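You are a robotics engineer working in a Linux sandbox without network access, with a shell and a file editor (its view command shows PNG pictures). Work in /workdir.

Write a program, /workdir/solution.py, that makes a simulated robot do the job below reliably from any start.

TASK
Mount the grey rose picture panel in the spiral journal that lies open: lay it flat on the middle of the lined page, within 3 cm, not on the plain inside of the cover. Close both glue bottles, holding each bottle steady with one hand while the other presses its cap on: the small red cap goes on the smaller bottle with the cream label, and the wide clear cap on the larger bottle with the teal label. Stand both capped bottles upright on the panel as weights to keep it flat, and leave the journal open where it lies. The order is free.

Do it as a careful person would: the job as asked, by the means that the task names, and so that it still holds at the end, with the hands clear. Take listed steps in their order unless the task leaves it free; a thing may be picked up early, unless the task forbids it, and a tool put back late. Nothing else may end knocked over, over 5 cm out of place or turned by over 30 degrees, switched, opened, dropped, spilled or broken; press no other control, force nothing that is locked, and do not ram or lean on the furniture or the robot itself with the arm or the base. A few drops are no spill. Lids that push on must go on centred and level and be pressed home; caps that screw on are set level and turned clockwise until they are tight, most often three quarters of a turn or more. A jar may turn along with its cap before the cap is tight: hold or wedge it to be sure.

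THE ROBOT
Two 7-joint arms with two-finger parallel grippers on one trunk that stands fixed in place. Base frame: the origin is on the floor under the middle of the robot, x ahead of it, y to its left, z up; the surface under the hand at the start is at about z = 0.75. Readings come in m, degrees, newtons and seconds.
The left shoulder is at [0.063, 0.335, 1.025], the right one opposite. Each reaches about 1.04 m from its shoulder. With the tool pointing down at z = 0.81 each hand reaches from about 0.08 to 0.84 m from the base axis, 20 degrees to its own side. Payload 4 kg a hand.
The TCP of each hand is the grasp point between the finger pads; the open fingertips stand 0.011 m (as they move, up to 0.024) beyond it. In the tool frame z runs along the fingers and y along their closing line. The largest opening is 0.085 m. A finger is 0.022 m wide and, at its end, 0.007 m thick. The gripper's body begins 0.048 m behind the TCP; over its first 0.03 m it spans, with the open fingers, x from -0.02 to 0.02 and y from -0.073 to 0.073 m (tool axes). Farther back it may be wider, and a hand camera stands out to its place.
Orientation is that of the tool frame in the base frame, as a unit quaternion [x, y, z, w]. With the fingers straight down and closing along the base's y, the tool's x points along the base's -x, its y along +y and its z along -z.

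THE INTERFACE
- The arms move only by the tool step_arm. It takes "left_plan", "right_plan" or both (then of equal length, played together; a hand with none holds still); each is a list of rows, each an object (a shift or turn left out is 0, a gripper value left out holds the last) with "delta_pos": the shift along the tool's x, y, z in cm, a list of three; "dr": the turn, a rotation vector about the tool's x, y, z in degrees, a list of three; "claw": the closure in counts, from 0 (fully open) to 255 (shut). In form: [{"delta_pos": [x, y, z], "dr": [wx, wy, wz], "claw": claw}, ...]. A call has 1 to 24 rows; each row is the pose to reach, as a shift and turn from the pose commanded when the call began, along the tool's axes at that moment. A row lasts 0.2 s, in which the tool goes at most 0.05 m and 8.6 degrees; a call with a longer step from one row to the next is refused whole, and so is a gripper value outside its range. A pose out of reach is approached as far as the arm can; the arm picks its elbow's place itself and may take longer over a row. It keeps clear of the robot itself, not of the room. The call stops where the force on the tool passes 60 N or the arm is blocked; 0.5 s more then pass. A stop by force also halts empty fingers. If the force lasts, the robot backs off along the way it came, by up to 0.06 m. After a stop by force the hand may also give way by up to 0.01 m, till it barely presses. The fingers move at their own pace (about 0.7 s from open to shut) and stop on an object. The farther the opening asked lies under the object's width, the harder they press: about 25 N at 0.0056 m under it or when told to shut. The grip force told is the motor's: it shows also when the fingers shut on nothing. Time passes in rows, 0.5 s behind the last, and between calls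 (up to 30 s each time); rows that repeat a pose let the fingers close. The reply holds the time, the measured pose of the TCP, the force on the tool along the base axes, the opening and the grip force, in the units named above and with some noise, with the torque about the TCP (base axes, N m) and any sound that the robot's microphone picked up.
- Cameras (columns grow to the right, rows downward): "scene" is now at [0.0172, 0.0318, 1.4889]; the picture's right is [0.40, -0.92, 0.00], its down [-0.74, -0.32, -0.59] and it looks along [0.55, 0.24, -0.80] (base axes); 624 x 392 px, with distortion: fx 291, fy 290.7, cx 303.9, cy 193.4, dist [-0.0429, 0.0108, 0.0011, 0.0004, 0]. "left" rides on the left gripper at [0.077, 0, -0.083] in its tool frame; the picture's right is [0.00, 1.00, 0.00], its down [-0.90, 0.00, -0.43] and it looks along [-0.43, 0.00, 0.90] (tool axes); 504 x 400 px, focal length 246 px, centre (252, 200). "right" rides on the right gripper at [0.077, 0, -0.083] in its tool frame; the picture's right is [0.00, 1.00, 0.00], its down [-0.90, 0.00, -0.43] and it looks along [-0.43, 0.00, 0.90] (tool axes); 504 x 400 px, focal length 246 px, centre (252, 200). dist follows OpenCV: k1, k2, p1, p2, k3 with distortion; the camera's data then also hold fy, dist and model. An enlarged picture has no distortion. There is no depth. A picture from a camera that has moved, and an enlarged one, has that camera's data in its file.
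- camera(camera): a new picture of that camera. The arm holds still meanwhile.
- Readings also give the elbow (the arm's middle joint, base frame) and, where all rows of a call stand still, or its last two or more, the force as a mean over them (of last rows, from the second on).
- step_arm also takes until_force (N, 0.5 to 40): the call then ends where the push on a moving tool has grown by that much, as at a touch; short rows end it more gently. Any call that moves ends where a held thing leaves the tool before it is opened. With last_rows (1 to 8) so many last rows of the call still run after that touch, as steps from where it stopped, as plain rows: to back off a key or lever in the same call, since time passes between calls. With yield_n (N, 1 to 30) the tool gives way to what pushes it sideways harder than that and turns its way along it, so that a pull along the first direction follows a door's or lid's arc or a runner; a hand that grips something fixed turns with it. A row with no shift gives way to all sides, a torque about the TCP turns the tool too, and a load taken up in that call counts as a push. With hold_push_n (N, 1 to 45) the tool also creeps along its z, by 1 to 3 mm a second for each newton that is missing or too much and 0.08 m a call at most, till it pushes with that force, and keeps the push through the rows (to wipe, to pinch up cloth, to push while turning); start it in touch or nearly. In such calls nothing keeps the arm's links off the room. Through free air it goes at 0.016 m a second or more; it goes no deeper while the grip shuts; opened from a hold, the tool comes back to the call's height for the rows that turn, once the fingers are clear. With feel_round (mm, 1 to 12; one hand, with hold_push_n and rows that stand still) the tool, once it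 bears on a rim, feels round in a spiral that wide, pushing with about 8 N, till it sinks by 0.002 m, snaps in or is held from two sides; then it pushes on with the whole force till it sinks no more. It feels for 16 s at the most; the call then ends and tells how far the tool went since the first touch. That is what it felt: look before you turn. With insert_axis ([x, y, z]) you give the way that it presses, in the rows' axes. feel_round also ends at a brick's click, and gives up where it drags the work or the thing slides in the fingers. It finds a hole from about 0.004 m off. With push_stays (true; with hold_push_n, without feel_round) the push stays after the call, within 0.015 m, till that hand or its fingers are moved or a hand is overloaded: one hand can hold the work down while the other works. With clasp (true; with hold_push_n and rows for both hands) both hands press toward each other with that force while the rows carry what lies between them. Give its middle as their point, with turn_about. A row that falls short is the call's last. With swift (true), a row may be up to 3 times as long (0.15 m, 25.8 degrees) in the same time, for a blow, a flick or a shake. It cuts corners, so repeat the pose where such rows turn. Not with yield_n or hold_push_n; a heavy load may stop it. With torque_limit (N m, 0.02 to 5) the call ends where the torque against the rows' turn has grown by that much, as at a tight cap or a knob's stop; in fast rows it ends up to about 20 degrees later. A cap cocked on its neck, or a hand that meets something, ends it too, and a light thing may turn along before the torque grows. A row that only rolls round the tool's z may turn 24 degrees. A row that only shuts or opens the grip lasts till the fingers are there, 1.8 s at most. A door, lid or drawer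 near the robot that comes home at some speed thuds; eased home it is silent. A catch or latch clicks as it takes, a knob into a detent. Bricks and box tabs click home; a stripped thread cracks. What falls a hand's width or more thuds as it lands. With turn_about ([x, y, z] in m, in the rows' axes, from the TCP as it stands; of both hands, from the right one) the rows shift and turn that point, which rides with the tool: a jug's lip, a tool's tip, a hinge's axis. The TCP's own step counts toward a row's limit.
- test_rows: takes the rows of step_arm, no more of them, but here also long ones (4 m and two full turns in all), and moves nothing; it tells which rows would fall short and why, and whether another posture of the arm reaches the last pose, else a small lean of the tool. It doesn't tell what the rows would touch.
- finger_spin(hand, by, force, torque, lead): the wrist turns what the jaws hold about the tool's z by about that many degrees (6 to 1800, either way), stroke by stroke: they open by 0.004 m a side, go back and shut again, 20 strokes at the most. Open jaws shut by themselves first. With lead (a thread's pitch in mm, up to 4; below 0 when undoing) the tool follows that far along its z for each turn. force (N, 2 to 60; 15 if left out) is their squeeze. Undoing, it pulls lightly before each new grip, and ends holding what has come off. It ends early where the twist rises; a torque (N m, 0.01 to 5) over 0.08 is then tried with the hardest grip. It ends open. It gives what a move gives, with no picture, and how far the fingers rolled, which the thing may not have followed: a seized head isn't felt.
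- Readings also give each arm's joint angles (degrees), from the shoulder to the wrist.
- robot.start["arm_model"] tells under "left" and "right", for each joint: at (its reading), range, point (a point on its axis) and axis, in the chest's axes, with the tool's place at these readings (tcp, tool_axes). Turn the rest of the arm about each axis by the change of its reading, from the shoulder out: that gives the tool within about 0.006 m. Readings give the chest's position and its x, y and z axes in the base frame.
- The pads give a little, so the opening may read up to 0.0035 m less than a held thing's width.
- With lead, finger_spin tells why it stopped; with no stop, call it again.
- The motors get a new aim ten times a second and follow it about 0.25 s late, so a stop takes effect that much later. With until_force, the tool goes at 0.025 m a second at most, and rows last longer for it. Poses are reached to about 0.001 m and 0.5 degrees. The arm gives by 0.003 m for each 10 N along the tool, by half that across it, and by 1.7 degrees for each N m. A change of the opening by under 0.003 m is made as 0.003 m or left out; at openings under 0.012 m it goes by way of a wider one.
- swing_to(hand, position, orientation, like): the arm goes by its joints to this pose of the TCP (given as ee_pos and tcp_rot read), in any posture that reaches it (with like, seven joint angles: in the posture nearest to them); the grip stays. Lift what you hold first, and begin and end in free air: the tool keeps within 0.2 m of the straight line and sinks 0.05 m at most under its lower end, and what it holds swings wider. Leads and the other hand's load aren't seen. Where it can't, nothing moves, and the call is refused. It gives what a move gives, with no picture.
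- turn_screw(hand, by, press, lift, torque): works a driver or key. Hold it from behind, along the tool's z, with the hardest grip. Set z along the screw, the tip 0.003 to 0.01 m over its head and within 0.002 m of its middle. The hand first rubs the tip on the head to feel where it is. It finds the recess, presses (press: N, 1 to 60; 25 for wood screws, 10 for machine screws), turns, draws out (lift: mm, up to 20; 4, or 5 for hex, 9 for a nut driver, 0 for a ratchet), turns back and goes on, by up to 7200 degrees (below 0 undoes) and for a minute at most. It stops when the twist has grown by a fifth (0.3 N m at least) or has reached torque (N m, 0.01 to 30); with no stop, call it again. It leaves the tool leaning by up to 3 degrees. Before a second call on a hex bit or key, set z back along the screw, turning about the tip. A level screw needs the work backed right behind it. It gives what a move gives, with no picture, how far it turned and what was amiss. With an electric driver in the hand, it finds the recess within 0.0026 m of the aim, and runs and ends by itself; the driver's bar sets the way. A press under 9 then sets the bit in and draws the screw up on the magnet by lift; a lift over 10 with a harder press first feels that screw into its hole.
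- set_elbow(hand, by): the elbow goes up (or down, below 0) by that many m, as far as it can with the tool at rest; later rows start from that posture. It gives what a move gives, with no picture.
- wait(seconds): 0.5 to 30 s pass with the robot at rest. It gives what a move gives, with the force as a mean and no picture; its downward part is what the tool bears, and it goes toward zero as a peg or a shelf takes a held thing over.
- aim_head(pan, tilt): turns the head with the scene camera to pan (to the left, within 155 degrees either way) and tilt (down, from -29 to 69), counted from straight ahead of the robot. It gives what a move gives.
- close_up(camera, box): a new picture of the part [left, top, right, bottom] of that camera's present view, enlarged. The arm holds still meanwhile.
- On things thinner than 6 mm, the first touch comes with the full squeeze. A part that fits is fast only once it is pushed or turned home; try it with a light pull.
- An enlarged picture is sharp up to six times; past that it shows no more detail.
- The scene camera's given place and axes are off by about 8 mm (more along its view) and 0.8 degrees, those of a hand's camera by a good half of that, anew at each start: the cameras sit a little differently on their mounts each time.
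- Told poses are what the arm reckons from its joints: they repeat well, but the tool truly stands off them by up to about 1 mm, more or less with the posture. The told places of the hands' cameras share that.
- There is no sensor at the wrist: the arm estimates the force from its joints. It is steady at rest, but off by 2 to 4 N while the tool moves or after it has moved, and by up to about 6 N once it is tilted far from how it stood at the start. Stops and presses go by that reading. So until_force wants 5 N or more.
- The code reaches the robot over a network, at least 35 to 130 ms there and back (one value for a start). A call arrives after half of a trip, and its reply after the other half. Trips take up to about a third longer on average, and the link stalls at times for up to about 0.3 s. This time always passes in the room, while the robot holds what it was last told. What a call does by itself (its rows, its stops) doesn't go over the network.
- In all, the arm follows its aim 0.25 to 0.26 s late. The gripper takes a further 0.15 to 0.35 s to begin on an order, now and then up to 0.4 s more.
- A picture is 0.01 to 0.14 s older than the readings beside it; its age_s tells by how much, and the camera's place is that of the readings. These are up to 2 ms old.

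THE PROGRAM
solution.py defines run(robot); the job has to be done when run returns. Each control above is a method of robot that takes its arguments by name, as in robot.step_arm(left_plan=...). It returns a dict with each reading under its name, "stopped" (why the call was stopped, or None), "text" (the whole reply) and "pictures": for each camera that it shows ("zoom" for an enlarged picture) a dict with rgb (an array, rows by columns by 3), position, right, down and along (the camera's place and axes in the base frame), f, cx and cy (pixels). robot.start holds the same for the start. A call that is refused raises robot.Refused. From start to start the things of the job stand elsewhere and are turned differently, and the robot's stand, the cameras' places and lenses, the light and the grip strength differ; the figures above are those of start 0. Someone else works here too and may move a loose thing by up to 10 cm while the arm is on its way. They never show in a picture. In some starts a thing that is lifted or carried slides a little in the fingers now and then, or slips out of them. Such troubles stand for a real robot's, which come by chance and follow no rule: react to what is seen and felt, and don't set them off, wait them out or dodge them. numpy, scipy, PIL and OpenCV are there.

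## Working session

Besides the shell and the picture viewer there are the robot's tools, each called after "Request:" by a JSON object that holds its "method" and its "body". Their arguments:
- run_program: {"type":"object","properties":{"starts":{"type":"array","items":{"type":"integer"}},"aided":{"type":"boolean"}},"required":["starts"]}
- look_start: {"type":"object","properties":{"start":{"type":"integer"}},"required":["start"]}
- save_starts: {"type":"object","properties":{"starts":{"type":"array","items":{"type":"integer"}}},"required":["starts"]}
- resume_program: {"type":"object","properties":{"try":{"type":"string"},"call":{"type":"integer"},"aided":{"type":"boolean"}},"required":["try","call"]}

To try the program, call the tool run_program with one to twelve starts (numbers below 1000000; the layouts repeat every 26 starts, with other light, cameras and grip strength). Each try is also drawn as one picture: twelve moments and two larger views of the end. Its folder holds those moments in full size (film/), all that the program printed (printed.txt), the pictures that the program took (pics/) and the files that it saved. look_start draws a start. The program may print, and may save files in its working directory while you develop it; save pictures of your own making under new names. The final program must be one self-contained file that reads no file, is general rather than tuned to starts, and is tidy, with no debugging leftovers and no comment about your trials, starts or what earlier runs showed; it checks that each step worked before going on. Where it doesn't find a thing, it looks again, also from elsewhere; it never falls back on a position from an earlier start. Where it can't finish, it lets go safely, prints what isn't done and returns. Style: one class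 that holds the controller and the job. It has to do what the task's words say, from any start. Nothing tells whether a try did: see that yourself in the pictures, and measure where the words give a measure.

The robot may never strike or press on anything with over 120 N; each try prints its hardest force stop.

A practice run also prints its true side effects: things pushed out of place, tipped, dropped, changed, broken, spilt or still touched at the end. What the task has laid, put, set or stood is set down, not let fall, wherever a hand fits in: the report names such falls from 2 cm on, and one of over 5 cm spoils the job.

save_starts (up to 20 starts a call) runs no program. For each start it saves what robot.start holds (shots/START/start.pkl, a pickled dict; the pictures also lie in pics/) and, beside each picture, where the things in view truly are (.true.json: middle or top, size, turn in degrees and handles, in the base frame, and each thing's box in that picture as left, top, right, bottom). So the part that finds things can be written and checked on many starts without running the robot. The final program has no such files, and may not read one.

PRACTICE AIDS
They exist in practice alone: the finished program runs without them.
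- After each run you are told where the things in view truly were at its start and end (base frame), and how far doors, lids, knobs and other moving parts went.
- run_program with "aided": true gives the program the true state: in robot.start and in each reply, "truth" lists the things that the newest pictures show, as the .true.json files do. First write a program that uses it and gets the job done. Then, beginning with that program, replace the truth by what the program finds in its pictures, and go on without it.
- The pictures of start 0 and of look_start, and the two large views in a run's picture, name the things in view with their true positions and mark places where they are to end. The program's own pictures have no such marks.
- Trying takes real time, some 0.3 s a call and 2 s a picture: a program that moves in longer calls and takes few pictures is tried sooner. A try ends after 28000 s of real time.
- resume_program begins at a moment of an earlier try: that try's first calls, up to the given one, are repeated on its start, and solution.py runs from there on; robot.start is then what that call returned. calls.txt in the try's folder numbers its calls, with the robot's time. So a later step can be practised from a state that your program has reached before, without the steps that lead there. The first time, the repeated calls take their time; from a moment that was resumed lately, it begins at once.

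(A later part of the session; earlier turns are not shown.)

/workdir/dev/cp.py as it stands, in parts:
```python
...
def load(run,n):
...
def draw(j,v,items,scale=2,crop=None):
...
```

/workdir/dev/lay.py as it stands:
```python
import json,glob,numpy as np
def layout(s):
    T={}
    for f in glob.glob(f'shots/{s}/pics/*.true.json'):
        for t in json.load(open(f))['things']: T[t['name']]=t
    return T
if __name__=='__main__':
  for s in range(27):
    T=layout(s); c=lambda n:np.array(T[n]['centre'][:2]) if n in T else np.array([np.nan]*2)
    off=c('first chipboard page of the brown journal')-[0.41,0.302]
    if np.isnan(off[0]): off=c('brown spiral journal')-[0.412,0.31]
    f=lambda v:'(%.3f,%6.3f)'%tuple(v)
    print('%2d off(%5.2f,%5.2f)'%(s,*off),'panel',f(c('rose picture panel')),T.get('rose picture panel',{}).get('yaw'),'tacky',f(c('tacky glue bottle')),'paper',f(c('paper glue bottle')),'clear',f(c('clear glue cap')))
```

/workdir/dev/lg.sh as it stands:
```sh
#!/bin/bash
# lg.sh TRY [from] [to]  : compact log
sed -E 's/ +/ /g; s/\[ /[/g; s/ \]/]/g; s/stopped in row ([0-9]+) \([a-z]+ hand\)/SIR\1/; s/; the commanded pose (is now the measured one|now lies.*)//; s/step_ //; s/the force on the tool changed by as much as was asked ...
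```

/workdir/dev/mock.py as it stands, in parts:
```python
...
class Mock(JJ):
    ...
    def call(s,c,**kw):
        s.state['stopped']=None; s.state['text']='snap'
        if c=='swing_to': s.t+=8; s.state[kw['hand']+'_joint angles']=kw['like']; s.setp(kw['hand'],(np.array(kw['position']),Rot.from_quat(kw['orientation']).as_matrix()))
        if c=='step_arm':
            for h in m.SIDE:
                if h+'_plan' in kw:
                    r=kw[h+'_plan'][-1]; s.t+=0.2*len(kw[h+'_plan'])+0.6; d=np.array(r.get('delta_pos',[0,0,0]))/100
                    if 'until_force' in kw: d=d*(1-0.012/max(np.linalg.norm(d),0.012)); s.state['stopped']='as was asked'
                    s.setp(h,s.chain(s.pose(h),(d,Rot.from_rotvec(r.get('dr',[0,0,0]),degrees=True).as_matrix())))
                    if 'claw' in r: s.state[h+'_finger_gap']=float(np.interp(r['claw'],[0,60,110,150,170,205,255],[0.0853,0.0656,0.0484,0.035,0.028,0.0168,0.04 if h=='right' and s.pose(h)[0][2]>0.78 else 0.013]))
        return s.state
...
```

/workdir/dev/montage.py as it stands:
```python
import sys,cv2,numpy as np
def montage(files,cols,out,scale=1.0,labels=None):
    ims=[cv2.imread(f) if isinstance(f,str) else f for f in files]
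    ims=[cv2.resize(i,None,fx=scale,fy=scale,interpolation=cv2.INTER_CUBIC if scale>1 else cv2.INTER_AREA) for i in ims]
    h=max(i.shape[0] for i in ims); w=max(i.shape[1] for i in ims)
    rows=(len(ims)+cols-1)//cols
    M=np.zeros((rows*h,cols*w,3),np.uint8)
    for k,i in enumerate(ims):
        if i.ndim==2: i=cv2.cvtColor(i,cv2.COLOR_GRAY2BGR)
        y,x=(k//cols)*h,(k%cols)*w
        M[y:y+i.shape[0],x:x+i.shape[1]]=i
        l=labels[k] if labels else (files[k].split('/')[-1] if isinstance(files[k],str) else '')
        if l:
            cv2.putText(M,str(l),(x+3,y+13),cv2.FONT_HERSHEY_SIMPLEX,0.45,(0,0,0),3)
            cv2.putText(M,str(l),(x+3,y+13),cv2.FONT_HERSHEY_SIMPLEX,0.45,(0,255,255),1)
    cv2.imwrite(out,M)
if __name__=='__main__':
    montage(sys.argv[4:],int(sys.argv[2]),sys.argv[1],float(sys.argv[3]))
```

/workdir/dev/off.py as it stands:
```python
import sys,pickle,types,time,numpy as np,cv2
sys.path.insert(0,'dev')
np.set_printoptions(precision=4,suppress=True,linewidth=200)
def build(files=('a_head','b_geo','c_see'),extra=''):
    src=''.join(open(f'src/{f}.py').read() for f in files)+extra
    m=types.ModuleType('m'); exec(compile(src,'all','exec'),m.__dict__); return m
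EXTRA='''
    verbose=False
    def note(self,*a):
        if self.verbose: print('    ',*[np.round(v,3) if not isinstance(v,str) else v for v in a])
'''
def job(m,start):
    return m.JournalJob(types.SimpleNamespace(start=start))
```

```bash
cd /workdir && sed -i "s/s.state\['stopped'\]=None; s.state\['text'\]='snap'/s.state['stopped']=None; s.state['text']='snap'; s.snapped=True/" dev/mock.py; python3 dev/ev.py 018
```

```text
018_start1 16:park paper bottle 26:paper 27:H[0,-2,-20]/0 52:overhang 0.035 59:panel 60:H[-5,-3,0]/0 63:H[-7,-41,-75]/0 !! stopped in row 13 (right hand): the held thing left the tool; the com 94:overhang 0.034 101:panel 102:H[-5,-2,-1]/0 106:H[-16,-28,-76]/0 !! stopped in row 8 (right hand): the held thing left the tool; the comm 137:overhang 0.035 144:panel 145:H[-5,-3,0]/0 149:H[-5,3,-3]/35 181:tacky 199:clear 211:<snap> P 249:red 270:paper 289:red 293:H[0,4,-3]/5 296:sight red cap [-11.773 -0.424 8.443] 4.415 0.581 301:<snap> 308:H[-2,-3,-20]/10 !! the tacky bottle was not found !! the tacky bottle was not found !! the tacky bottle was not found || ['Not done: stand the tacky bottle on the panel', 'calls 378 time 564.5']
018_start2 29:overhang 0.032 36:panel 71:tacky 87:clear 99:<snap> P 136:red 159:paper 177:red 184:sight red cap [-3.209 2.479 0.999] 25.132 0.48 190:<snap> P || ['The job is done.', 'calls 217 time 331.0']
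018_start3 29:overhang 0.025 41:overhang 0.038 48:panel 51:short 52:short 53:short 54:short 55:short 56:short 57:short 58:short 59:short 60:short 61:short 62:short !! no clear way for the right hand 92:panel 93:H[-8,1,-1]/0 96:H[-7,-3,-1]/35 97:H[-8,3,-1]/35 127:tacky 143:clear 155:<snap> P 194:red 215:paper 233:red 237:H[1,14,-22]/11 241:sight red cap [-28.039 1.989 31.553] 10.045 0.348 249:H[-9,27,-92]/96 P 250:H[-16,20,-67]/96 P 252:no snap 253:H[-15,20,-105]/96 255:H[-15,20,-261]/96 256:H[51,30,-251]/96 257:H[50,30,-143]/96 258:sight red cap [2.899 1.243 3.631] 16.151 0.104 259:H[-9,41,-136]/96 260:H[-9,41,-120]/96 P P 269:no snap 270:H[-9,37,-154]/96 272:H[-10,36,-250]/96 273:H[51,31,-251]/96 274:H[50,30,-143]/96 275:sight red cap [4.542 2.743 -3.795] 16.791 0.127 276:H[-9,40,-134]/96 277:H[-9,42,-120]/96 283:H[-5,41,-118]/96 P 284:H[0,43,-115]/96 P 286:no snap 287:H[0,43,-156]/96 !! the cap did not snap onto the paper bottle 310:park paper bottle 320:paper 333:again red cap [0.384 0.445 -0. ] 0.457 337:red 340:H[1,-3,-2]/98 356:paper 374:red P 388:<snap> P || ['The job is done.', 'calls 415 time 662.9']
018_start4 16:park paper bottle 26:paper 49:overhang 0.023 62:overhang 0.034 69:panel 105:tacky 121:clear 133:<snap> P 170:red 192:paper 210:red 217:sight red cap [7.45 -0.203 -5.191] 15.662 0.59 222:<snap> || ['The job is done.', 'calls 248 time 378.2']
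```

```bash
cd /workdir && f(){ dev/lg.sh $1 $2 $3 200 | grep -v "^ " | grep -v " bottle \[0.[0-9 .-]*0.75\] 0" | grep -v "checkpoint\| way " | sed -E 's/ q \[[^]]*\]//'; }; f 018_start1 26 30; f 018_start1 59 63;  f 018_start1 101 106;  f 018_start1 301 314; echo; f 018_start3 233 251; dev/lg.sh 018_start3 48 52 330 | grep -v "^ "
```

```text
[26 t50] right [0.471 -0.008 0.805] F [4.0, 0.1, 1.1] gap 0.0333 
[26 t50] grip paper bottle 33.3 [-50.598 0.253 21.495]
[27 t52] right [0.471 -0.008 0.825] F [4.2, -0.7, 0.7] gap 0.0333 H[0 -2 -20]/0 
[29 t55] right [0.681 0.022 0.825] F [1.5, -1.1, 2.0] gap 0.0333 H[0 -2 -20]/0 
[30 t56] right [0.682 0.022 0.825] F [1.3, -0.5, 1.3] gap 0.0333 H[0 -2 -19]/0 SIR3: touch
[59 t98] right [0.414 -0.462 0.751] F [3.7, -1.0, 0.5] gap 0.0011 
[59 t98] grip panel 1.1 [-6.322 -0.022 56.891]
[60 t100] right [0.414 -0.462 0.78] F [5.1, -0.7, -1.5] gap 0.0011 H[-5 -3 0]/0 
[61 t101] right [0.414 -0.462 0.859] F [2.9, 0.3, 1.1] gap 0.0011 H[-5 -2 1]/35 
[63 t104] right [0.409 -0.219 0.859] F [2.3, -1.7, -0.3] gap 0.0 H[-7 -41 -75]/0 SIR13: the held thing left the tool
[63 t104] ~~~~~~~~~~~~~~^^
<run_path>.Trouble: SIR13: the held thing left the tool

[101 t157] right [0.42 -0.461 0.751] F [6.4, -2.8, 0.6] gap 0.0011 
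[101 t157] grip panel 1.1 [-5.626 -0.48 56.532]
[102 t158] right [0.42 -0.462 0.78] F [6.1, -2.8, -0.3] gap 0.0011 H[-5 -2 -1]/0 
[103 t160] right [0.419 -0.462 0.859] F [2.5, -0.7, 0.2] gap 0.0011 H[-5 -1 1]/35 
[105 t164] right [0.41 -0.123 0.858] F [4.2, 1.0, -0.8] gap 0.0011 H[-4 -4 0]/35 
[106 t166] right [0.406 0.032 0.859] F [4.1, -2.3, 0.2] gap 0.0 H[-16 -28 -76]/0 SIR8: the held thing left the tool
[106 t166] ~~~~~~~~~~~~~~^^
<run_path>.Trouble: SIR8: the held thing left the tool

[301 t469] left [0.623 0.043 0.86] F [1.9, -7.8, 1.1] gap 0.0101 H[0 4 -3]/4 heard: snap | SIR6: touch
[301 t469] touch [-0.868 -2.757 96.031]
[302 t470] left [0.624 0.045 0.861] F [2.4, -4.5, -1.3] gap 0.022 
[303 t472] left [0.636 0.114 0.858] F [2.1, -3.2, -0.4] gap 0.022 
[305 t473] left [0.635 0.113 1.01] F [2.2, -5.5, 0.6] gap 0.022 
[306 t477] left [0.461 0.401 1.078] F [-0.5, -0.4, -0.4] gap 0.022 
[307 t478] left [0.461 0.401 1.078] F [0.2, -0.7, 0.5] gap 0.0851 
[308 t481] right [0.62 0.022 0.835] F [2.7, -1.6, 1.7] gap 0.0333 H[-2 -3 -20]/10 
[310 t485] right [0.376 0.241 0.837] F [1.2, -1.8, 0.4] gap 0.0333 H[-2 -3 -20]/10 
[311 t486] elbow [0.403 -0.1 1.105] [35. 79.7 -58.5 116.6 -19.9 -91.1 54.4]
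[312 t488] right [0.378 0.24 0.836] F [3.2, 0.2, 0.8] gap 0.0333 H[-1 -4 -20]/9 
[313 t489] right [0.378 0.242 0.827] F [2.0, -1.7, 0.3] gap 0.0333 H[-1 -4 -20]/8 SIR5: touch
[314 t491] right [0.378 0.241 0.827] F [4.2, -2.9, -0.1] gap 0.0333 H[-1 -4 -20]/7 SIR4: touch

[233 t348] left [0.638 0.149 0.775] F [-0.6, 1.1, 1.3] gap 0.0125 
[233 t348] grip red cap 12.5 [-15.359 -0.38 19.135]
[234 t349] left [0.638 0.149 0.793] F [0.1, 1.4, 0.2] gap 0.0125 H[-1 -2 -1]/98 
[236 t352] left [0.639 0.149 0.957] F [1.2, 2.4, 0.4] gap 0.0125 H[-2 -1 -1]/98 
[237 t355] left [0.512 0.101 1.006] F [4.8, 3.8, -3.3] gap 0.0056 H[1 14 -22]/11 
[238 t357] elbow [0.358 0.615 1.107] [-42.4 79.5 -67.8 91.8 -27.8 58.3 117.9]
[239 t358] left [0.513 0.101 0.898] F [4.6, 4.0, 0.7] gap 0.0056 H[2 15 -22]/11 
[240 t361] elbow [0.421 0.508 1.148] [-25.3 73.4 -28.1 88.5 -56.2 78.6 149.8]
[241 t361] sight red cap [-28.039 1.989 31.553] 10.045 0.348
[242 t362] left [0.572 0.09 0.89] F [4.5, 3.4, -0.6] gap 0.0056 H[2 15 -22]/11 
[243 t363] left [0.572 0.091 0.877] F [5.6, 4.0, 2.8] gap 0.0056 H[1 14 -23]/11 
[246 t364] left [0.573 0.091 0.877] F [6.1, 3.9, 0.1] gap 0.0056 H[2 14 -22]/12 SIR3: touch
[247 t366] left [0.573 0.091 0.877] F [6.8, 3.5, -0.1] gap 0.0056 H[1 14 -22]/15 SIR3: touch
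[248 t367] left [0.573 0.091 0.876] F [6.6, 4.3, 2.1] gap 0.0056 H[2 13 -22]/16 SIR4: touch
[248 t367] touch [1.83 1.118 111.865]
[249 t376] left [0.572 0.103 0.847] F [6.2, 5.1, -1.8] gap 0.0 H[-9 27 -92]/96 the left tool went since the first touch: [-0.0007, 0.0127, -0.0289] | SIR4: the held thing 
[249 t376] press [0.428 13.459 82.607] [6.2 5.1 -1.8]
[250 t380] left [0.578 0.111 0.821] F [6.2, 4.3, -1.4] gap 0.0 H[-16 20 -67]/96 the left tool went since the first touch: [0.0053, 0.0058, -0.0176] | the left forearm lean
[250 t380] press [6.96 20.424 56.48] [6.2 4.3 -1.4]
[48 t82] right [0.297 -0.419 0.75] q [75 -114 115 91 25 88 22] F [-0.3, -1.1, 2.9] gap 0.0013 
[48 t82] grip panel 1.3 [-0.46 -0.614 56.481]
[49 t83] right [0.298 -0.419 0.78] q [75 -111 113 95 23 87 20] F [-0.5, 0.2, -0.4] gap 0.0013 H[-3 2 -1]/0 
[50 t85] right [0.298 -0.419 0.859] q [71 -79 101 122 28 61 0] F [-0.3, -1.2, -0.5] gap 0.0013 H[-2 1 -2]/35 
[51 t85] way right 3 right hand would fall short: row 2 (row 2: joint 1 at its end (1 is at the shoulder); short by 0.096 m and 7.0 degrees; another posture of the arm reaches the last pose)
[52 t85] way right 3 right hand would fall short: row 2 (row 2: joint 1 at its end (1 is at the shoulder); short by 0.083 m and 10.0 degrees; another posture of the arm reaches the last pose)
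```

View /workdir/runs/018_start1/film.png

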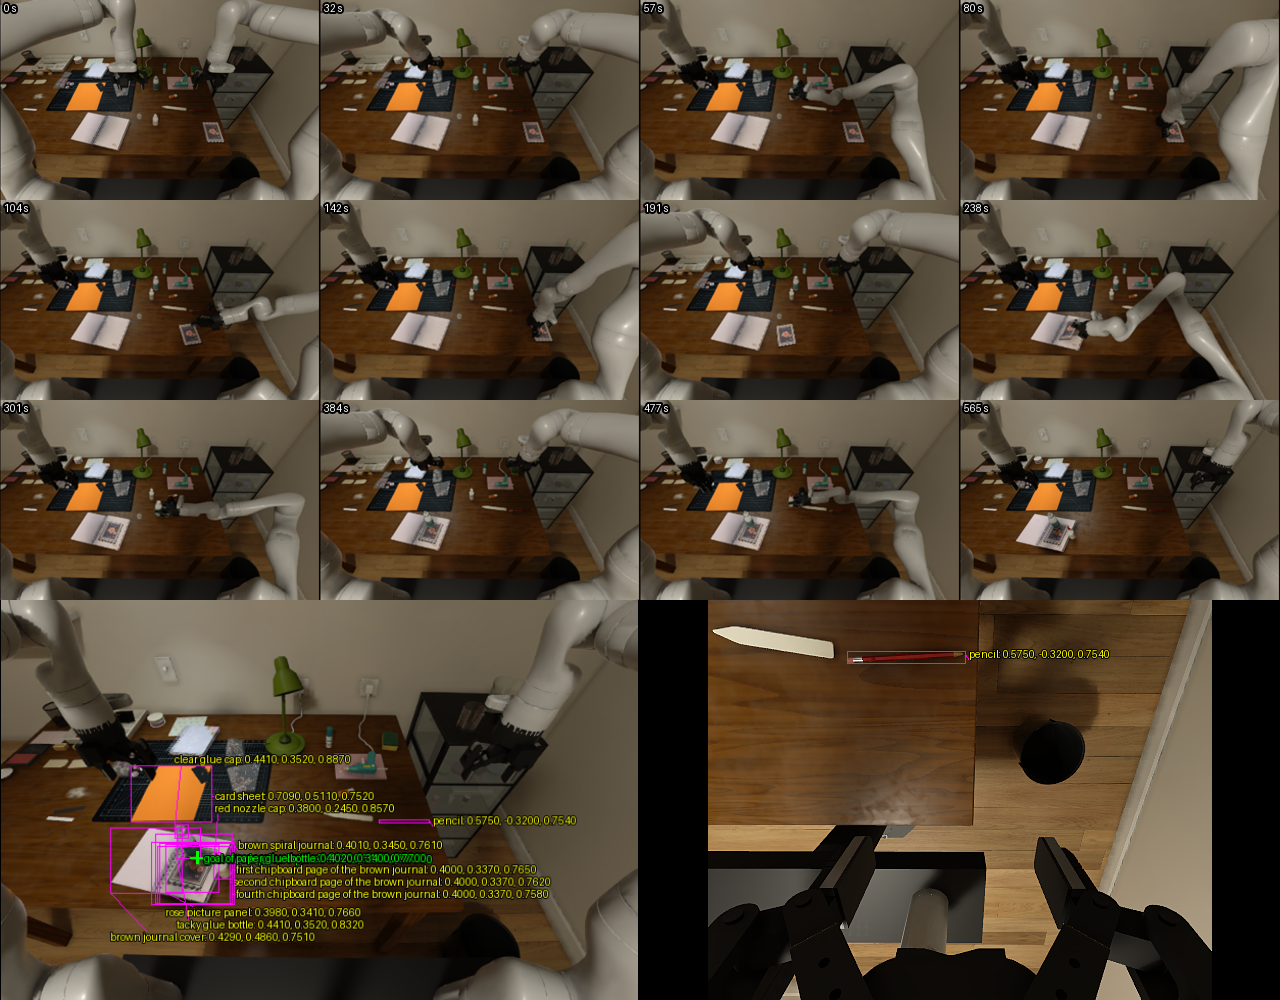

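```bash
cd /workdir && g(){ dev/lg.sh $1 $2 $3 200 | grep " q \[" | grep -v left | sed -E 's/ F \[.*//; s/ right//; s/ t[0-9]+//' | tr '\n' ' '; echo; echo; }; g 018_start3 17 50; g 018_start3 84 100; g 018_start2 17 45; g 018_start4 60 80; grep -h elbow runs/018_start[234]/log.txt | sed -E 's/ +/ /g' | cut -c1-100
```

```text
[17] [0.46 -0.4 1.081] q [-13 13 -3 85 1 82 9] [19] [0.29 -0.054 0.948] q [77 14 33 112 -9 56 -130] [20] [0.289 -0.054 0.938] q [76 16 33 112 -10 55 -129] [23] [0.285 -0.052 0.78] q [66 34 21 124 -26 26 -114] [24] [0.286 -0.051 0.767] q [65 36 19 124 -28 24 -113] [25] [0.286 -0.051 0.767] q [65 36 19 124 -28 24 -113] [26] [0.362 -0.296 0.768] q [14 32 11 133 -22 16 -74] [27] [0.362 -0.29 0.786] q [17 29 14 133 -20 20 -77] [28] [0.362 -0.276 0.968] q [32 5 24 117 -3 58 -97] [31] [0.318 -0.277 0.948] q [34 1 24 126 -1 54 -111] [32] [0.317 -0.278 0.938] q [34 2 24 127 -1 51 -111] [35] [0.318 -0.278 0.78] q [19 28 10 140 -22 14 -89] [36] [0.318 -0.277 0.768] q [17 30 8 140 -24 10 -88] [37] [0.318 -0.277 0.767] q [17 30 8 141 -24 10 -88] [38] [0.307 -0.295 0.767] q [11 30 4 143 -18 7 -79] [39] [0.306 -0.29 0.785] q [15 26 8 142 -18 12 -81] [40] [0.307 -0.274 0.967] q [32 -2 19 125 1 57 -103] [42] [0.307 -0.274 0.967] q [32 -2 19 125 1 58 -103] [44] [0.291 -0.498 0.964] q [72 -65 90 104 21 85 3] [45] [0.291 -0.5 0.861] q [74 -74 99 109 31 76 6] [46] [0.294 -0.47 0.752] q [77 -112 113 82 23 96 24] [47] [0.297 -0.419 0.749] q [76 -114 115 91 25 88 22] [48] [0.297 -0.419 0.75] q [75 -114 115 91 25 88 22] [49] [0.298 -0.419 0.78] q [75 -111 113 95 23 87 20] [50] [0.298 -0.419 0.859] q [71 -79 101 122 28 61 0] 

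[85] [0.459 -0.4 1.079] q [-13 13 -4 86 1 81 9] [86] [0.459 -0.4 1.079] q [-13 13 -4 86 1 81 9] [88] [0.296 -0.498 0.965] q [-57 29 5 102 -25 89 67] [89] [0.294 -0.498 0.86] q [-58 41 5 107 -26 75 74] [90] [0.299 -0.47 0.751] q [-67 86 -3 80 -29 101 81] [91] [0.303 -0.419 0.75] q [-64 85 -4 89 -31 93 84] [92] [0.302 -0.419 0.75] q [-64 85 -4 89 -31 93 84] [93] [0.302 -0.42 0.781] q [-65 81 -4 92 -31 94 83] [94] [0.303 -0.418 0.86] q [-62 42 1 120 -37 69 79] [96] [0.328 -0.078 0.86] q [-10 46 -21 116 -44 55 60] [97] [0.354 0.262 0.86] q [46 46 -14 113 -162 31 95] [98] [0.354 0.262 0.83] q [47 49 -13 112 -161 34 95] [99] [0.354 0.262 0.831] q [48 49 -12 112 -162 34 95] [100] [0.352 0.25 0.796] q [47 54 -12 114 -162 40 97] 

[17] [0.461 -0.401 1.079] q [-13 13 -4 86 1 81 10] [19] [0.354 -0.151 0.948] q [25 12 -7 113 2 55 -123] [20] [0.354 -0.152 0.938] q [25 13 -7 114 2 54 -122] [23] [0.355 -0.15 0.78] q [29 32 -3 125 5 22 -126] [24] [0.355 -0.15 0.768] q [29 34 -3 126 5 20 -126] [25] [0.355 -0.15 0.767] q [29 34 -3 126 5 20 -126] [26] [0.415 -0.342 0.767] q [-7 35 -6 124 9 22 -97] [27] [0.415 -0.339 0.784] q [-7 33 -7 123 9 24 -97] [28] [0.414 -0.322 0.968] q [-7 12 -10 109 2 59 -94] [30] [0.415 -0.322 0.967] q [-7 12 -10 109 2 59 -94] [32] [0.341 -0.541 0.964] q [-85 42 -41 91 -10 84 39] [33] [0.343 -0.539 0.86] q [-82 52 -38 95 -5 72 42] [34] [0.346 -0.513 0.751] q [-83 95 -36 68 -10 98 52] [35] [0.355 -0.462 0.751] q [-82 94 -37 78 -11 88 53] [36] [0.355 -0.462 0.751] q [-82 94 -37 78 -11 88 53] [37] [0.354 -0.462 0.781] q [-83 91 -38 81 -12 88 52] [38] [0.355 -0.462 0.859] q [-85 55 -41 106 -12 62 44] [40] [0.382 -0.063 0.859] q [-41 74 -75 140 -38 -23 30] [41] [0.402 0.213 0.858] q [5 78 -78 113 -43 -40 21] [42] [0.404 0.214 0.832] q [4 83 -77 113 -38 -41 20] [43] [0.404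 0.214 0.832] q [4 83 -77 113 -38 -41 20] [44] [0.4 0.2 0.797] q [3 88 -76 114 -32 -43 20] [45] [0.394 0.172 0.797] q [0 88 -75 119 -31 -44 19] 

[60] [0.477 -0.334 0.784] q [2 37 4 112 -5 31 -85] [61] [0.477 -0.319 0.967] q [7 19 7 99 -2 62 -89] [63] [0.477 -0.319 0.967] q [6 19 7 99 -3 62 -88] [65] [0.458 -0.538 0.966] q [-70 47 -37 78 -14 83 29] [66] [0.458 -0.538 0.86] q [-70 56 -35 83 -10 71 34] [67] [0.464 -0.51 0.751] q [-72 98 -39 57 -20 96 46] [68] [0.475 -0.46 0.751] q [-70 97 -40 65 -20 88 48] [69] [0.475 -0.46 0.751] q [-70 97 -40 65 -20 88 48] [70] [0.475 -0.461 0.78] q [-71 93 -40 69 -22 87 47] [71] [0.475 -0.46 0.858] q [-77 58 -43 103 -24 50 44] [73] [0.439 -0.12 0.86] q [-44 60 -56 122 -32 20 42] [74] [0.399 0.219 0.859] q [13 82 -81 117 -35 -65 12] [76] [0.4 0.219 0.831] q [18 70 -61 117 -26 -54 -10] [77] [0.4 0.218 0.83] q [18 70 -61 117 -26 -54 -10] [78] [0.396 0.206 0.796] q [17 75 -59 118 -20 -57 -12] [79] [0.391 0.176 0.796] q [14 75 -59 123 -18 -59 -13] [80] [0.39 0.177 0.847] q [13 67 -63 124 -26 -55 -12] 

[152 t230] elbow [ 0.436 -0.476 1.144] [-19.9 74.3 -68.6 72.8 2.1 13.4 70. ]
[154 t236] elbow [ 0.456 -0.399 1.15 ] [ -9. 73.2 -34.7 72.5 -85.3 28.6 143.6]
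[182 t273] elbow [0.412 0.467 1.21 ] [-20.3 64.4 -32.7 81.6 -61.4 78.9 135. ]
[66 t91] elbow [ 0.044 -0.75 0.998] [ 85.5 -94.2 136.1 94.4 2.2 82.1 45.8]
[238 t357] elbow [0.358 0.615 1.107] [-42.4 79.5 -67.8 91.8 -27.8 58.3 117.9]
[240 t361] elbow [0.421 0.508 1.148] [-25.3 73.4 -28.1 88.5 -56.2 78.6 149.8]
[380 t594] elbow [0.443 0.427 1.17 ] [-13.4 69.9 -6.2 85.6 -59.9 99.4 155.9]
[75 t130] elbow [ 0.429 -0.225 1.199] [ 17.3 66.4 -62.9 117. -30.6 -52. -9.3]
[215 t334] elbow [0.417 0.471 1.198] [-20.6 66.2 -35.3 78.6 -52.4 85.3 131.4]
```

```bash
cd /workdir && cat > dev/t1.py <<'E'
from cp import *
from montage import montage
ims=[];L=[]
for run,n in (('018_start1',296),('018_start2',184),('018_start3',241),('018_start4',217),('017_start0',222)):
    m,j,V,T=load(run,n); v=V[0]; P=j.held['left'][1]
    ims.append(draw(j,v,[('red cap',P,(0,255,0))],1)[:,100:400])
    r,g,b=np.moveaxis(v['rgb'],-1,0); t=np.clip(255*(r-g-np.abs(g-b))/(r+12),0,255)
    L.append(draw(j,dict(v,whole=np.dstack([t]*3)),[('red cap',P,(0,255,0))],1)[:,100:400])
montage(ims+L,5,'v/m.png')
E
python3 dev/t1.py
```

```text
(no output)
```

View /workdir/v/m.png

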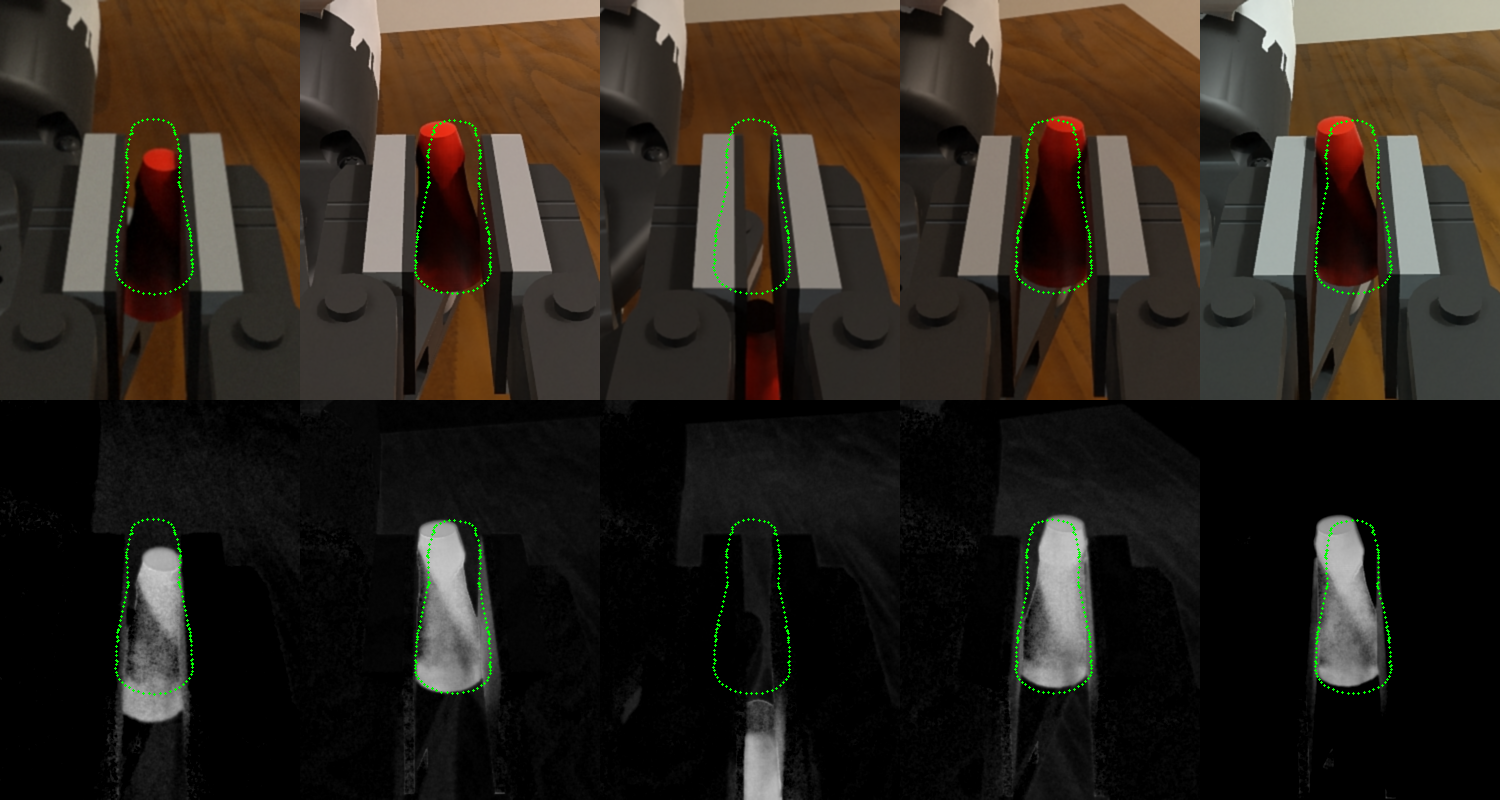

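```bash
cd /workdir && wc -l src/*.py && cat src/a_head.py src/b_geo.py
```

```text
   67 src/a_head.py
  296 src/b_geo.py
  422 src/c_see.py
  586 src/d_job.py
 1371 total
"""Lays the rose panel on the journal's lined page, caps both glue bottles and stands them on it."""
from itertools import product

import cv2
import numpy as np
from scipy.optimize import least_squares
from scipy.spatial.distance import cdist
from scipy.spatial.transform import Rotation

UP = np.array([0.0, 0.0, 1.0])
TABLE = 0.75
PAGE = TABLE + 0.016
CLUTTER = TABLE + 0.014           # flat odds and ends on the desk stay below this
CRUISE = TABLE + 0.18             # all but the lamp stays below this
PAGE_HALF = (0.0985, 0.0735)      # along the spiral, and toward it
PANEL_HALF = (0.070, 0.053)

# Round things as (height over the foot or mouth, radius) in mm.
PROFILES = {
    'tacky bottle': [(0, 20), (2, 21.2), (87.5, 21.2), (97.5, 18.3), (103.5, 12), (117.6, 12),
                     (117.7, 3.8), (131, 1.7)],
    'paper bottle': [(0, 16), (2, 17.2), (69, 17.2), (76, 14.5), (81, 9.8), (91.6, 9.8),
                     (91.7, 3.7), (113, 1.2)],
    'clear cap': [(0, 15.3), (16.5, 14.7), (16.6, 8.1), (33.5, 6.9)],
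    'red cap': [(0, 6.8), (7, 6.35), (17.5, 4.3), (23.5, 4.45), (28, 3.5)],
}
CAP_OF = {'tacky bottle': 'clear cap', 'paper bottle': 'red cap'}
HOLD_HEIGHT = {'tacky bottle': 0.060, 'paper bottle': 0.054}
SEAT_HEIGHT = {'tacky bottle': 0.103, 'paper bottle': 0.0916}   # of the cap's mouth, pressed home
ON_PANEL = {'tacky bottle': (0.032, 0.019, 0.0), 'paper bottle': (-0.032, -0.019, 0.0)}

# The hand camera's nominal place and axes (right, down, along) in the tool frame.
CAMERA_AT = np.array([0.0769, 0.0, -0.0834])
CAMERA_AXES = np.array([[0, 1, 0], [-0.9026, 0, -0.4304], [-0.4304, 0, 0.9026]]).T
SIDE = {'left': 1, 'right': -1}
SHOULDER = {hand: np.array([0.061, 0.335 * side, 1.025]) for hand, side in SIDE.items()}
UPPER_ARM, FOREARM, WRIST = 0.4208, 0.3143, 0.3095
POSTURES = {'down': [0, 30, 0, 90, 0, 60, 0], 'level': [0, 35, 0, 115, 0, -50, 0]}   # by how the fingers point

# Poses to look at the desk from, as the left hand's x, y and z and the fingers' lean.
HOME = (0.46, 0.40, 1.08, 0)
SWEEPS = [[(0.38, 0.22, 1.09, 0), (0.48, 0.22, 1.09, 18), (0.60, 0.22, 1.09, 32)],
          [(0.62, 0.14, 1.04, 22), (0.46, 0.15, 1.02, 10), (0.55, 0.34, 1.05, 18)]]


class Trouble(Exception):
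    """A step did not go as it should."""


class JournalJob:
    """Controller and job. A pose is a pair (position, rotation matrix) in the base frame."""

    def __init__(self, robot):
        self.robot = robot
        self.state = robot.start
        self.mount = {}       # hand -> its camera's true pose in the tool frame
        self.lens = {}        # hand -> its camera's focal length, centre and size
        self.things = {}      # name -> pose, for things that stand or lie free
        self.held = {}        # hand -> (name, pose in the tool frame)
        self.taken = {}       # hand -> its pose when its load last stood on something
        self.capped = set()
        self.snapped = False  # whether a snap was heard since a cap was last lined up
        self.page = None      # pose of the lined page, y toward the spiral
        self.desk = None      # x of its front edge, y of its right edge
        self.bare = None      # for each cell of the desk, how far the nearest thing is
        self.lamp = None

    # ------------------------------------------------------------------ geometry

    @staticmethod
    def unit(vectors):
        return vectors / np.maximum(np.linalg.norm(vectors, axis=-1, keepdims=True), 1e-12)

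    @staticmethod
    def turned(axis, degrees):
        return Rotation.from_rotvec(np.radians(degrees) * np.asarray(axis)).as_matrix()

    @staticmethod
    def bearing(vector):
        return np.degrees(np.arctan2(vector[1], vector[0]))

    @staticmethod
    def tool(bearing, lean=0.0, roll=0.0):
        """Fingers that lean from straight down toward a bearing; at roll 0 the camera is on that side."""
        return Rotation.from_euler('ZYZ', [bearing, 180 - lean, 180 + roll], degrees=True).as_matrix()

    @staticmethod
    def along(axis, source=UP):
        """The least turn that takes one direction to another."""
        return Rotation.align_vectors([axis], [source])[0].as_matrix()

    @staticmethod
    def chain(outer, inner):
        return outer[0] + outer[1] @ inner[0], outer[1] @ inner[1]

    @staticmethod
    def inverse(pose):
        return -pose[1].T @ pose[0], pose[1].T

    @staticmethod
    def raised(pose, by):
        return pose[0] + by * UP, pose[1]

    @staticmethod
    def backed(pose, by):
        """A tool pose drawn back along the fingers."""
        return pose[0] - by * pose[1][:, 2], pose[1]

    @staticmethod
    def span(first, second):
        """The distance and the angle between two poses."""
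        return np.linalg.norm(second[0] - first[0]), np.degrees(Rotation.from_matrix(first[1].T @ second[1]).magnitude())

    @staticmethod
    def line(first, second, count):
        """Evenly spaced poses that lead from one pose to another."""
        shares = np.arange(1, count + 1)[:, None] / count
        turns = Rotation.from_rotvec(shares * Rotation.from_matrix(first[1].T @ second[1]).as_rotvec())
        return list(zip(first[0] + shares * (second[0] - first[0]), first[1] @ turns.as_matrix()))

    def count_steps(self, first, second, step):
        distance, angle = self.span(first, second)
        return int(max(distance / step, angle / min(8.0, 400 * step))) + 1

    def path(self, poses, step=0.015):
        """Closely spaced poses along straight lines through the given ones."""
        return [poses[0]] + [pose for a, b in zip(poses, poses[1:])
                             for pose in self.line(a, b, self.count_steps(a, b, step))]

    @staticmethod
    def fingertip(gap):
        """How far the fingertips stand beyond the TCP at an opening."""
        return np.interp(gap, [0, 0.025, 0.048, 0.066, 0.085], [0.0239, 0.0237, 0.0214, 0.0176, 0.011])

    def profile(self, name):
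        """Heights and radii of a round thing, a bottle with its cap once that is on."""
        rings = np.array(PROFILES[name]) / 1000
        if name in self.capped:
            cap = np.array(PROFILES[CAP_OF[name]]) / 1000 + [SEAT_HEIGHT[name], 0]
            rings = np.vstack([rings[rings[:, 0] < cap[0, 0] - 1e-4], cap])
        return rings.T

    # ------------------------------------------------------------------ moving

    def call(self, control, **arguments):
        reply = getattr(self.robot, control)(**arguments)
        if 'left_ee_pos' in reply:
            self.state = reply
        self.snapped |= 'snap' in reply['text']
        return reply

    def pose(self, hand):
        return np.array(self.state[hand + '_ee_pos']), Rotation.from_quat(self.state[hand + '_tcp_rot']).as_matrix()

    def gap(self, hand):
        return self.state[hand + '_finger_gap']

    def rows(self, hand, poses):
        origin, turn = self.pose(hand)
        return [{'delta_pos': (100 * turn.T @ (position - origin)).tolist(),
                 'dr': Rotation.from_matrix(turn.T @ rotation).as_rotvec(degrees=True).tolist()}
                for position, rotation in poses]

    def move_hands(self, goals, step=0.04, **options):
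        """Moves hands along straight lines. True if the touch that until_force asks for ended it."""
        for _ in range(12):
            count = max(self.count_steps(self.pose(hand), goal, step) for hand, goal in goals.items())
            lines = {hand: self.line(self.pose(hand), goal, count)[:20] for hand, goal in goals.items()}
            plans = {hand + '_plan': self.rows(hand, poses) for hand, poses in lines.items()}
            stopped = self.call('step_arm', **plans, **options)['stopped'] or ''
            if 'until_force' in options and 'as was asked' in stopped:
                return True
            if 'left the tool' in stopped and not any(self.lost(hand) for hand in self.held):
                continue
            if stopped:
                raise Trouble(stopped)
            for hand, poses in lines.items():
                distance, angle = self.span(self.pose(hand), poses[-1])
                if distance > 0.02 or angle > 6:
                    raise Trouble(f'the {hand} hand fell short')
            if count <= 20:
                return False
        raise Trouble('a move did not come to its end')

    def move(self, hand, goal, step=0.04, **options):
        return self.move_hands({hand: goal}, step, **options)

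    def touch(self, hand, expected, force=6):
        """Lowers a hand until it bears on something. An early stop is tried again, as the reading may jump."""
        level = self.pose(hand)[0][2] - expected
        goal = self.raised(self.pose(hand), -expected - 0.012)
        for more in (0, 3, 6):
            if not self.move(hand, goal, 0.004, until_force=force + more):
                raise Trouble(f'the {hand} hand met nothing below it')
            if self.pose(hand)[0][2] < level + 0.003:
                return

    def set_gap(self, hand, gap):
        claw = np.interp(gap, [0, 0.0168, 0.028, 0.035, 0.0484, 0.0656, 0.0853], [255, 205, 170, 150, 110, 60, 0])
        if abs(gap - self.gap(hand)) > 0.002 or gap == 0:
            self.call('step_arm', **{hand + '_plan': [{'claw': int(claw)}]})

    def lost(self, hand):
        """Whether the fingers have closed well under the width of what they held."""
        name = self.held[hand][0]
        return self.gap(hand) < (0.0005 if name == 'panel' else 0.02 if name in CAP_OF else 0.005)

    def lookout(self, hand, place):
        x, y, z, lean = place
        return np.array([x, SIDE[hand] * y, z]), self.tool(0, lean)

    def swing(self, hand, goal, posture):
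        """Goes by the joints from high over the desk's near part to a pose, so that the wrist does not wind up."""
        origin, turn = self.lifted(hand, self.pose(hand), CRUISE + 0.06)
        self.travel(hand, (np.minimum(origin, [0.62, 1, 2]), turn))
        try:
            stopped = self.call('swing_to', hand=hand, position=goal[0].tolist(), like=POSTURES[posture],
                                orientation=Rotation.from_matrix(goal[1]).as_quat().tolist())['stopped']
        except self.robot.Refused:
            return self.travel(hand, goal)
        if stopped:
            raise Trouble(stopped)

    def raise_elbow(self, hand):
        if self.state[hand + '_elbow'][2] < SHOULDER[hand][2] + 0.08:
            self.call('set_elbow', hand=hand, by=0.12)
            self.note('elbow', self.state[hand + '_elbow'], self.state[hand + '_joint angles'])

    def wound(self, hand, posture):
        """How far the arm's joints are from a posture, at most."""
        return np.abs(np.subtract(self.state[hand + '_joint angles'], POSTURES[posture])).max()

    def go_home(self, hand):
        home = self.lookout(hand, HOME)
        if self.state[hand + '_joint angles'][5] > 40:
            self.travel(hand, home)
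        if self.wound(hand, 'down') > 50 or self.span(self.pose(hand), home)[0] > 0.01:
            self.swing(hand, home, 'down')
        self.set_gap(hand, 0.0853)

    # ------------------------------------------------------------------ keeping clear

    def hand_balls(self, gap):
        """Balls (x, y, z, radius) in the tool frame that enclose a hand."""
        tip = self.fingertip(gap)
        balls = [(0.077, 0, -0.09, 0.024), (0.055, 0, -0.11, 0.02), (-0.05, 0, -0.095, 0.02)]
        balls += [(0, 0, -0.085 - 0.225 * share, 0.04 + 0.025 * share) for share in np.linspace(0, 1, 7)]
        for side in (-1, 1):
            balls += [(0, side * (gap / 2 + 0.005), tip - back, 0.013) for back in (0.012, 0.034)]
            balls += [(0, side * (gap / 4 + 0.033), -0.042, 0.022), (0, side * 0.046, -0.07, 0.022),
                      (0.055, side * 0.03, -0.165, 0.025)]
        return np.array(balls)

    def thing_balls(self, name):
        if name == 'panel':
            return np.array([(PANEL_HALF[0] * x, PANEL_HALF[1] * y, 0, 0.002)
                             for x, y in product(np.linspace(-1, 1, 9), np.linspace(-1, 1, 7))])
        heights, radii = self.profile(name)
        return np.array([(0, 0, height, np.interp(height - 0.006, heights, radii) + 0.001)
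                         for height in np.linspace(0.01, heights[-1] - 0.005, 10)])

    @staticmethod
    def placed(balls, poses):
        return np.array([np.c_[origin + balls[:, :3] @ turn.T, balls[:, 3]] for origin, turn in poses])

    def swept(self, hand, poses, gap=None, load=None):
        """The balls of a hand and its load at each of the poses."""
        balls = self.hand_balls(self.gap(hand) if gap is None else gap)
        load = load or self.held.get(hand)
        if load:
            balls = np.vstack([balls, self.placed(self.thing_balls(load[0]), [load[1]])[0]])
        return self.placed(balls, poses)

    def obstacles(self, hand, but=()):
        """The balls of all that a hand must keep off: the other hand, the lamp, bottles and caps."""
        balls = [self.swept(other, [self.pose(other)])[0] for other in SIDE if other != hand]
        balls += [self.placed(self.thing_balls(name), [pose])[0]
                  for name, pose in self.things.items() if name != 'panel' and name not in but]
        if self.lamp is not None:
            lamp = [(0, 0, -0.085, 0.12), (0, 0, 0.32, 0.115)] + [(0, 0, z, 0.03) for z in np.arange(0, 0.3, 0.03)]
            balls.append(np.array(lamp) + [*self.lamp[:2], TABLE, 0])
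        return np.vstack(balls)

    @staticmethod
    def apart(balls, others):
        """The least gap between balls and others, for each pose that the balls were placed at."""
        flat, others = balls.reshape(-1, 4), others.reshape(-1, 4)
        gaps = cdist(flat[:, :3], others[:, :3]) - others[:, 3]
        return (gaps.min(1) - flat[:, 3]).reshape(balls.shape[:-1]).min(-1)

    @staticmethod
    def wrist(hand, pose):
        """From the shoulder to the wrist."""
        return pose[0] - WRIST * pose[1][:, 2] - SHOULDER[hand]

    def in_reach(self, hand, pose):
        """Whether the arm can take a pose, its elbow up, without straining a joint or meeting the trunk."""
        wrist = self.wrist(hand, pose)
        length = np.linalg.norm(wrist)
        if not 0.29 < length < 0.722 or (wrist[0] < 0.15 and wrist[1] * SIDE[hand] < 0.1):
            return False
        way = wrist / length
        ahead = (UPPER_ARM ** 2 - FOREARM ** 2 + length ** 2) / (2 * length)
        elbow = ahead * way + np.sqrt(UPPER_ARM ** 2 - ahead ** 2) * self.unit(UP - way[2] * way)
        return (wrist - elbow) @ pose[1][:, 2] / FOREARM > np.cos(np.radians(112))

    def lifted(self, hand, pose, level):
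        """A pose raised until hand and load are over a level, and drawn in as far as the reach demands."""
        balls = self.swept(hand, [pose])[0]
        pose = self.raised(pose, max(0.0, level - np.min(balls[:, 2] - balls[:, 3])))
        wrist = self.wrist(hand, pose)
        excess = np.hypot(*wrist[:2]) - np.sqrt(max(0.718 ** 2 - wrist[2] ** 2, 0))
        return pose[0] - max(excess, 0) * self.unit(wrist * [1, 1, 0]), pose[1]

    def is_clear(self, hand, way, obstacles):
        """Whether a way keeps its distance; near its ends, as far as the ends themselves do."""
        poses = self.path(way)
        balls = self.swept(hand, poses)
        gaps = self.apart(balls, obstacles)
        points = np.array([pose[0] for pose in poses])
        wanted = np.minimum(*[gaps[end] + 0.12 * np.linalg.norm(points - points[end], axis=1) for end in (0, -1)])
        own = balls[:, :len(self.hand_balls(0))]
        beside = 0 if self.desk is None else np.maximum(self.desk[1] - own[..., 1], 0)
        floor = np.min(np.hypot(beside, np.maximum(own[..., 2] - CLUTTER, 0)) - own[..., 3], 1)
        stretch = [np.linalg.norm(self.wrist(hand, pose)) for pose in poses]
        return (np.all(gaps > np.minimum(wanted, 0.022) - 0.004) and floor.min() > min(floor[0], floor[-1], 0.02) - 0.004
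                and 0.244 < min(stretch) and max(stretch) < 0.727)

    def ways(self, hand, goal, low):
        """Ways to a pose, the best first: a load stays low where it can, an empty hand goes over the top."""
        start = self.pose(hand)
        if low or np.hypot(*(goal[0] - start[0])[:2]) < 0.04:
            yield [start, goal]
        if low:
            middle = self.line(start, goal, 2)[0]
            centres = [middle, self.line(start, goal, 4)[0], start, goal]
            for radius, centre, twist in product((0, 0.05, 0.1, 0.16), centres, (0, 25, -25, 45)):
                for angle in range(0, 360 if radius else 1, 45):
                    aside = radius * self.turned(UP, angle)[:, 0]
                    yield [start, (centre[0] + aside, self.turned(UP, twist) @ centre[1]), goal]
        for level, (out, into) in product(CRUISE + np.array([0, 0.05, 0.1]), product((0, 0.06), repeat=2)):
            first, last = self.backed(start, out), self.backed(goal, into)
            yield [start, first, self.lifted(hand, first, level), self.lifted(hand, last, level), last, goal]

    def travel(self, hand, goal, low=False):
        """Takes a hand and its load to a pose by a way that is clear and in reach."""
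        obstacles, tested = self.obstacles(hand), 0
        step = 0.02 if hand in self.held else 0.04
        for way in self.ways(hand, goal, low):
            way = way[:1] + [b for a, b in zip(way, way[1:]) if self.count_steps(a, b, 0.003) > 1]
            if len(way) == 1:
                return
            if tested < 12 and self.is_clear(hand, way, obstacles):
                tested += 1
                verdict = self.call('test_rows', **{hand + '_plan': self.rows(hand, way[1:])})['text']
                self.note('way', hand, len(way), *([verdict[:200]] if 'fall short' in verdict else []))
                if 'fall short' not in verdict:
                    for pose in way[1:]:
                        self.move(hand, pose, step)
                        self.raise_elbow(hand)
                    return
        raise Trouble(f'no clear way for the {hand} hand')
```

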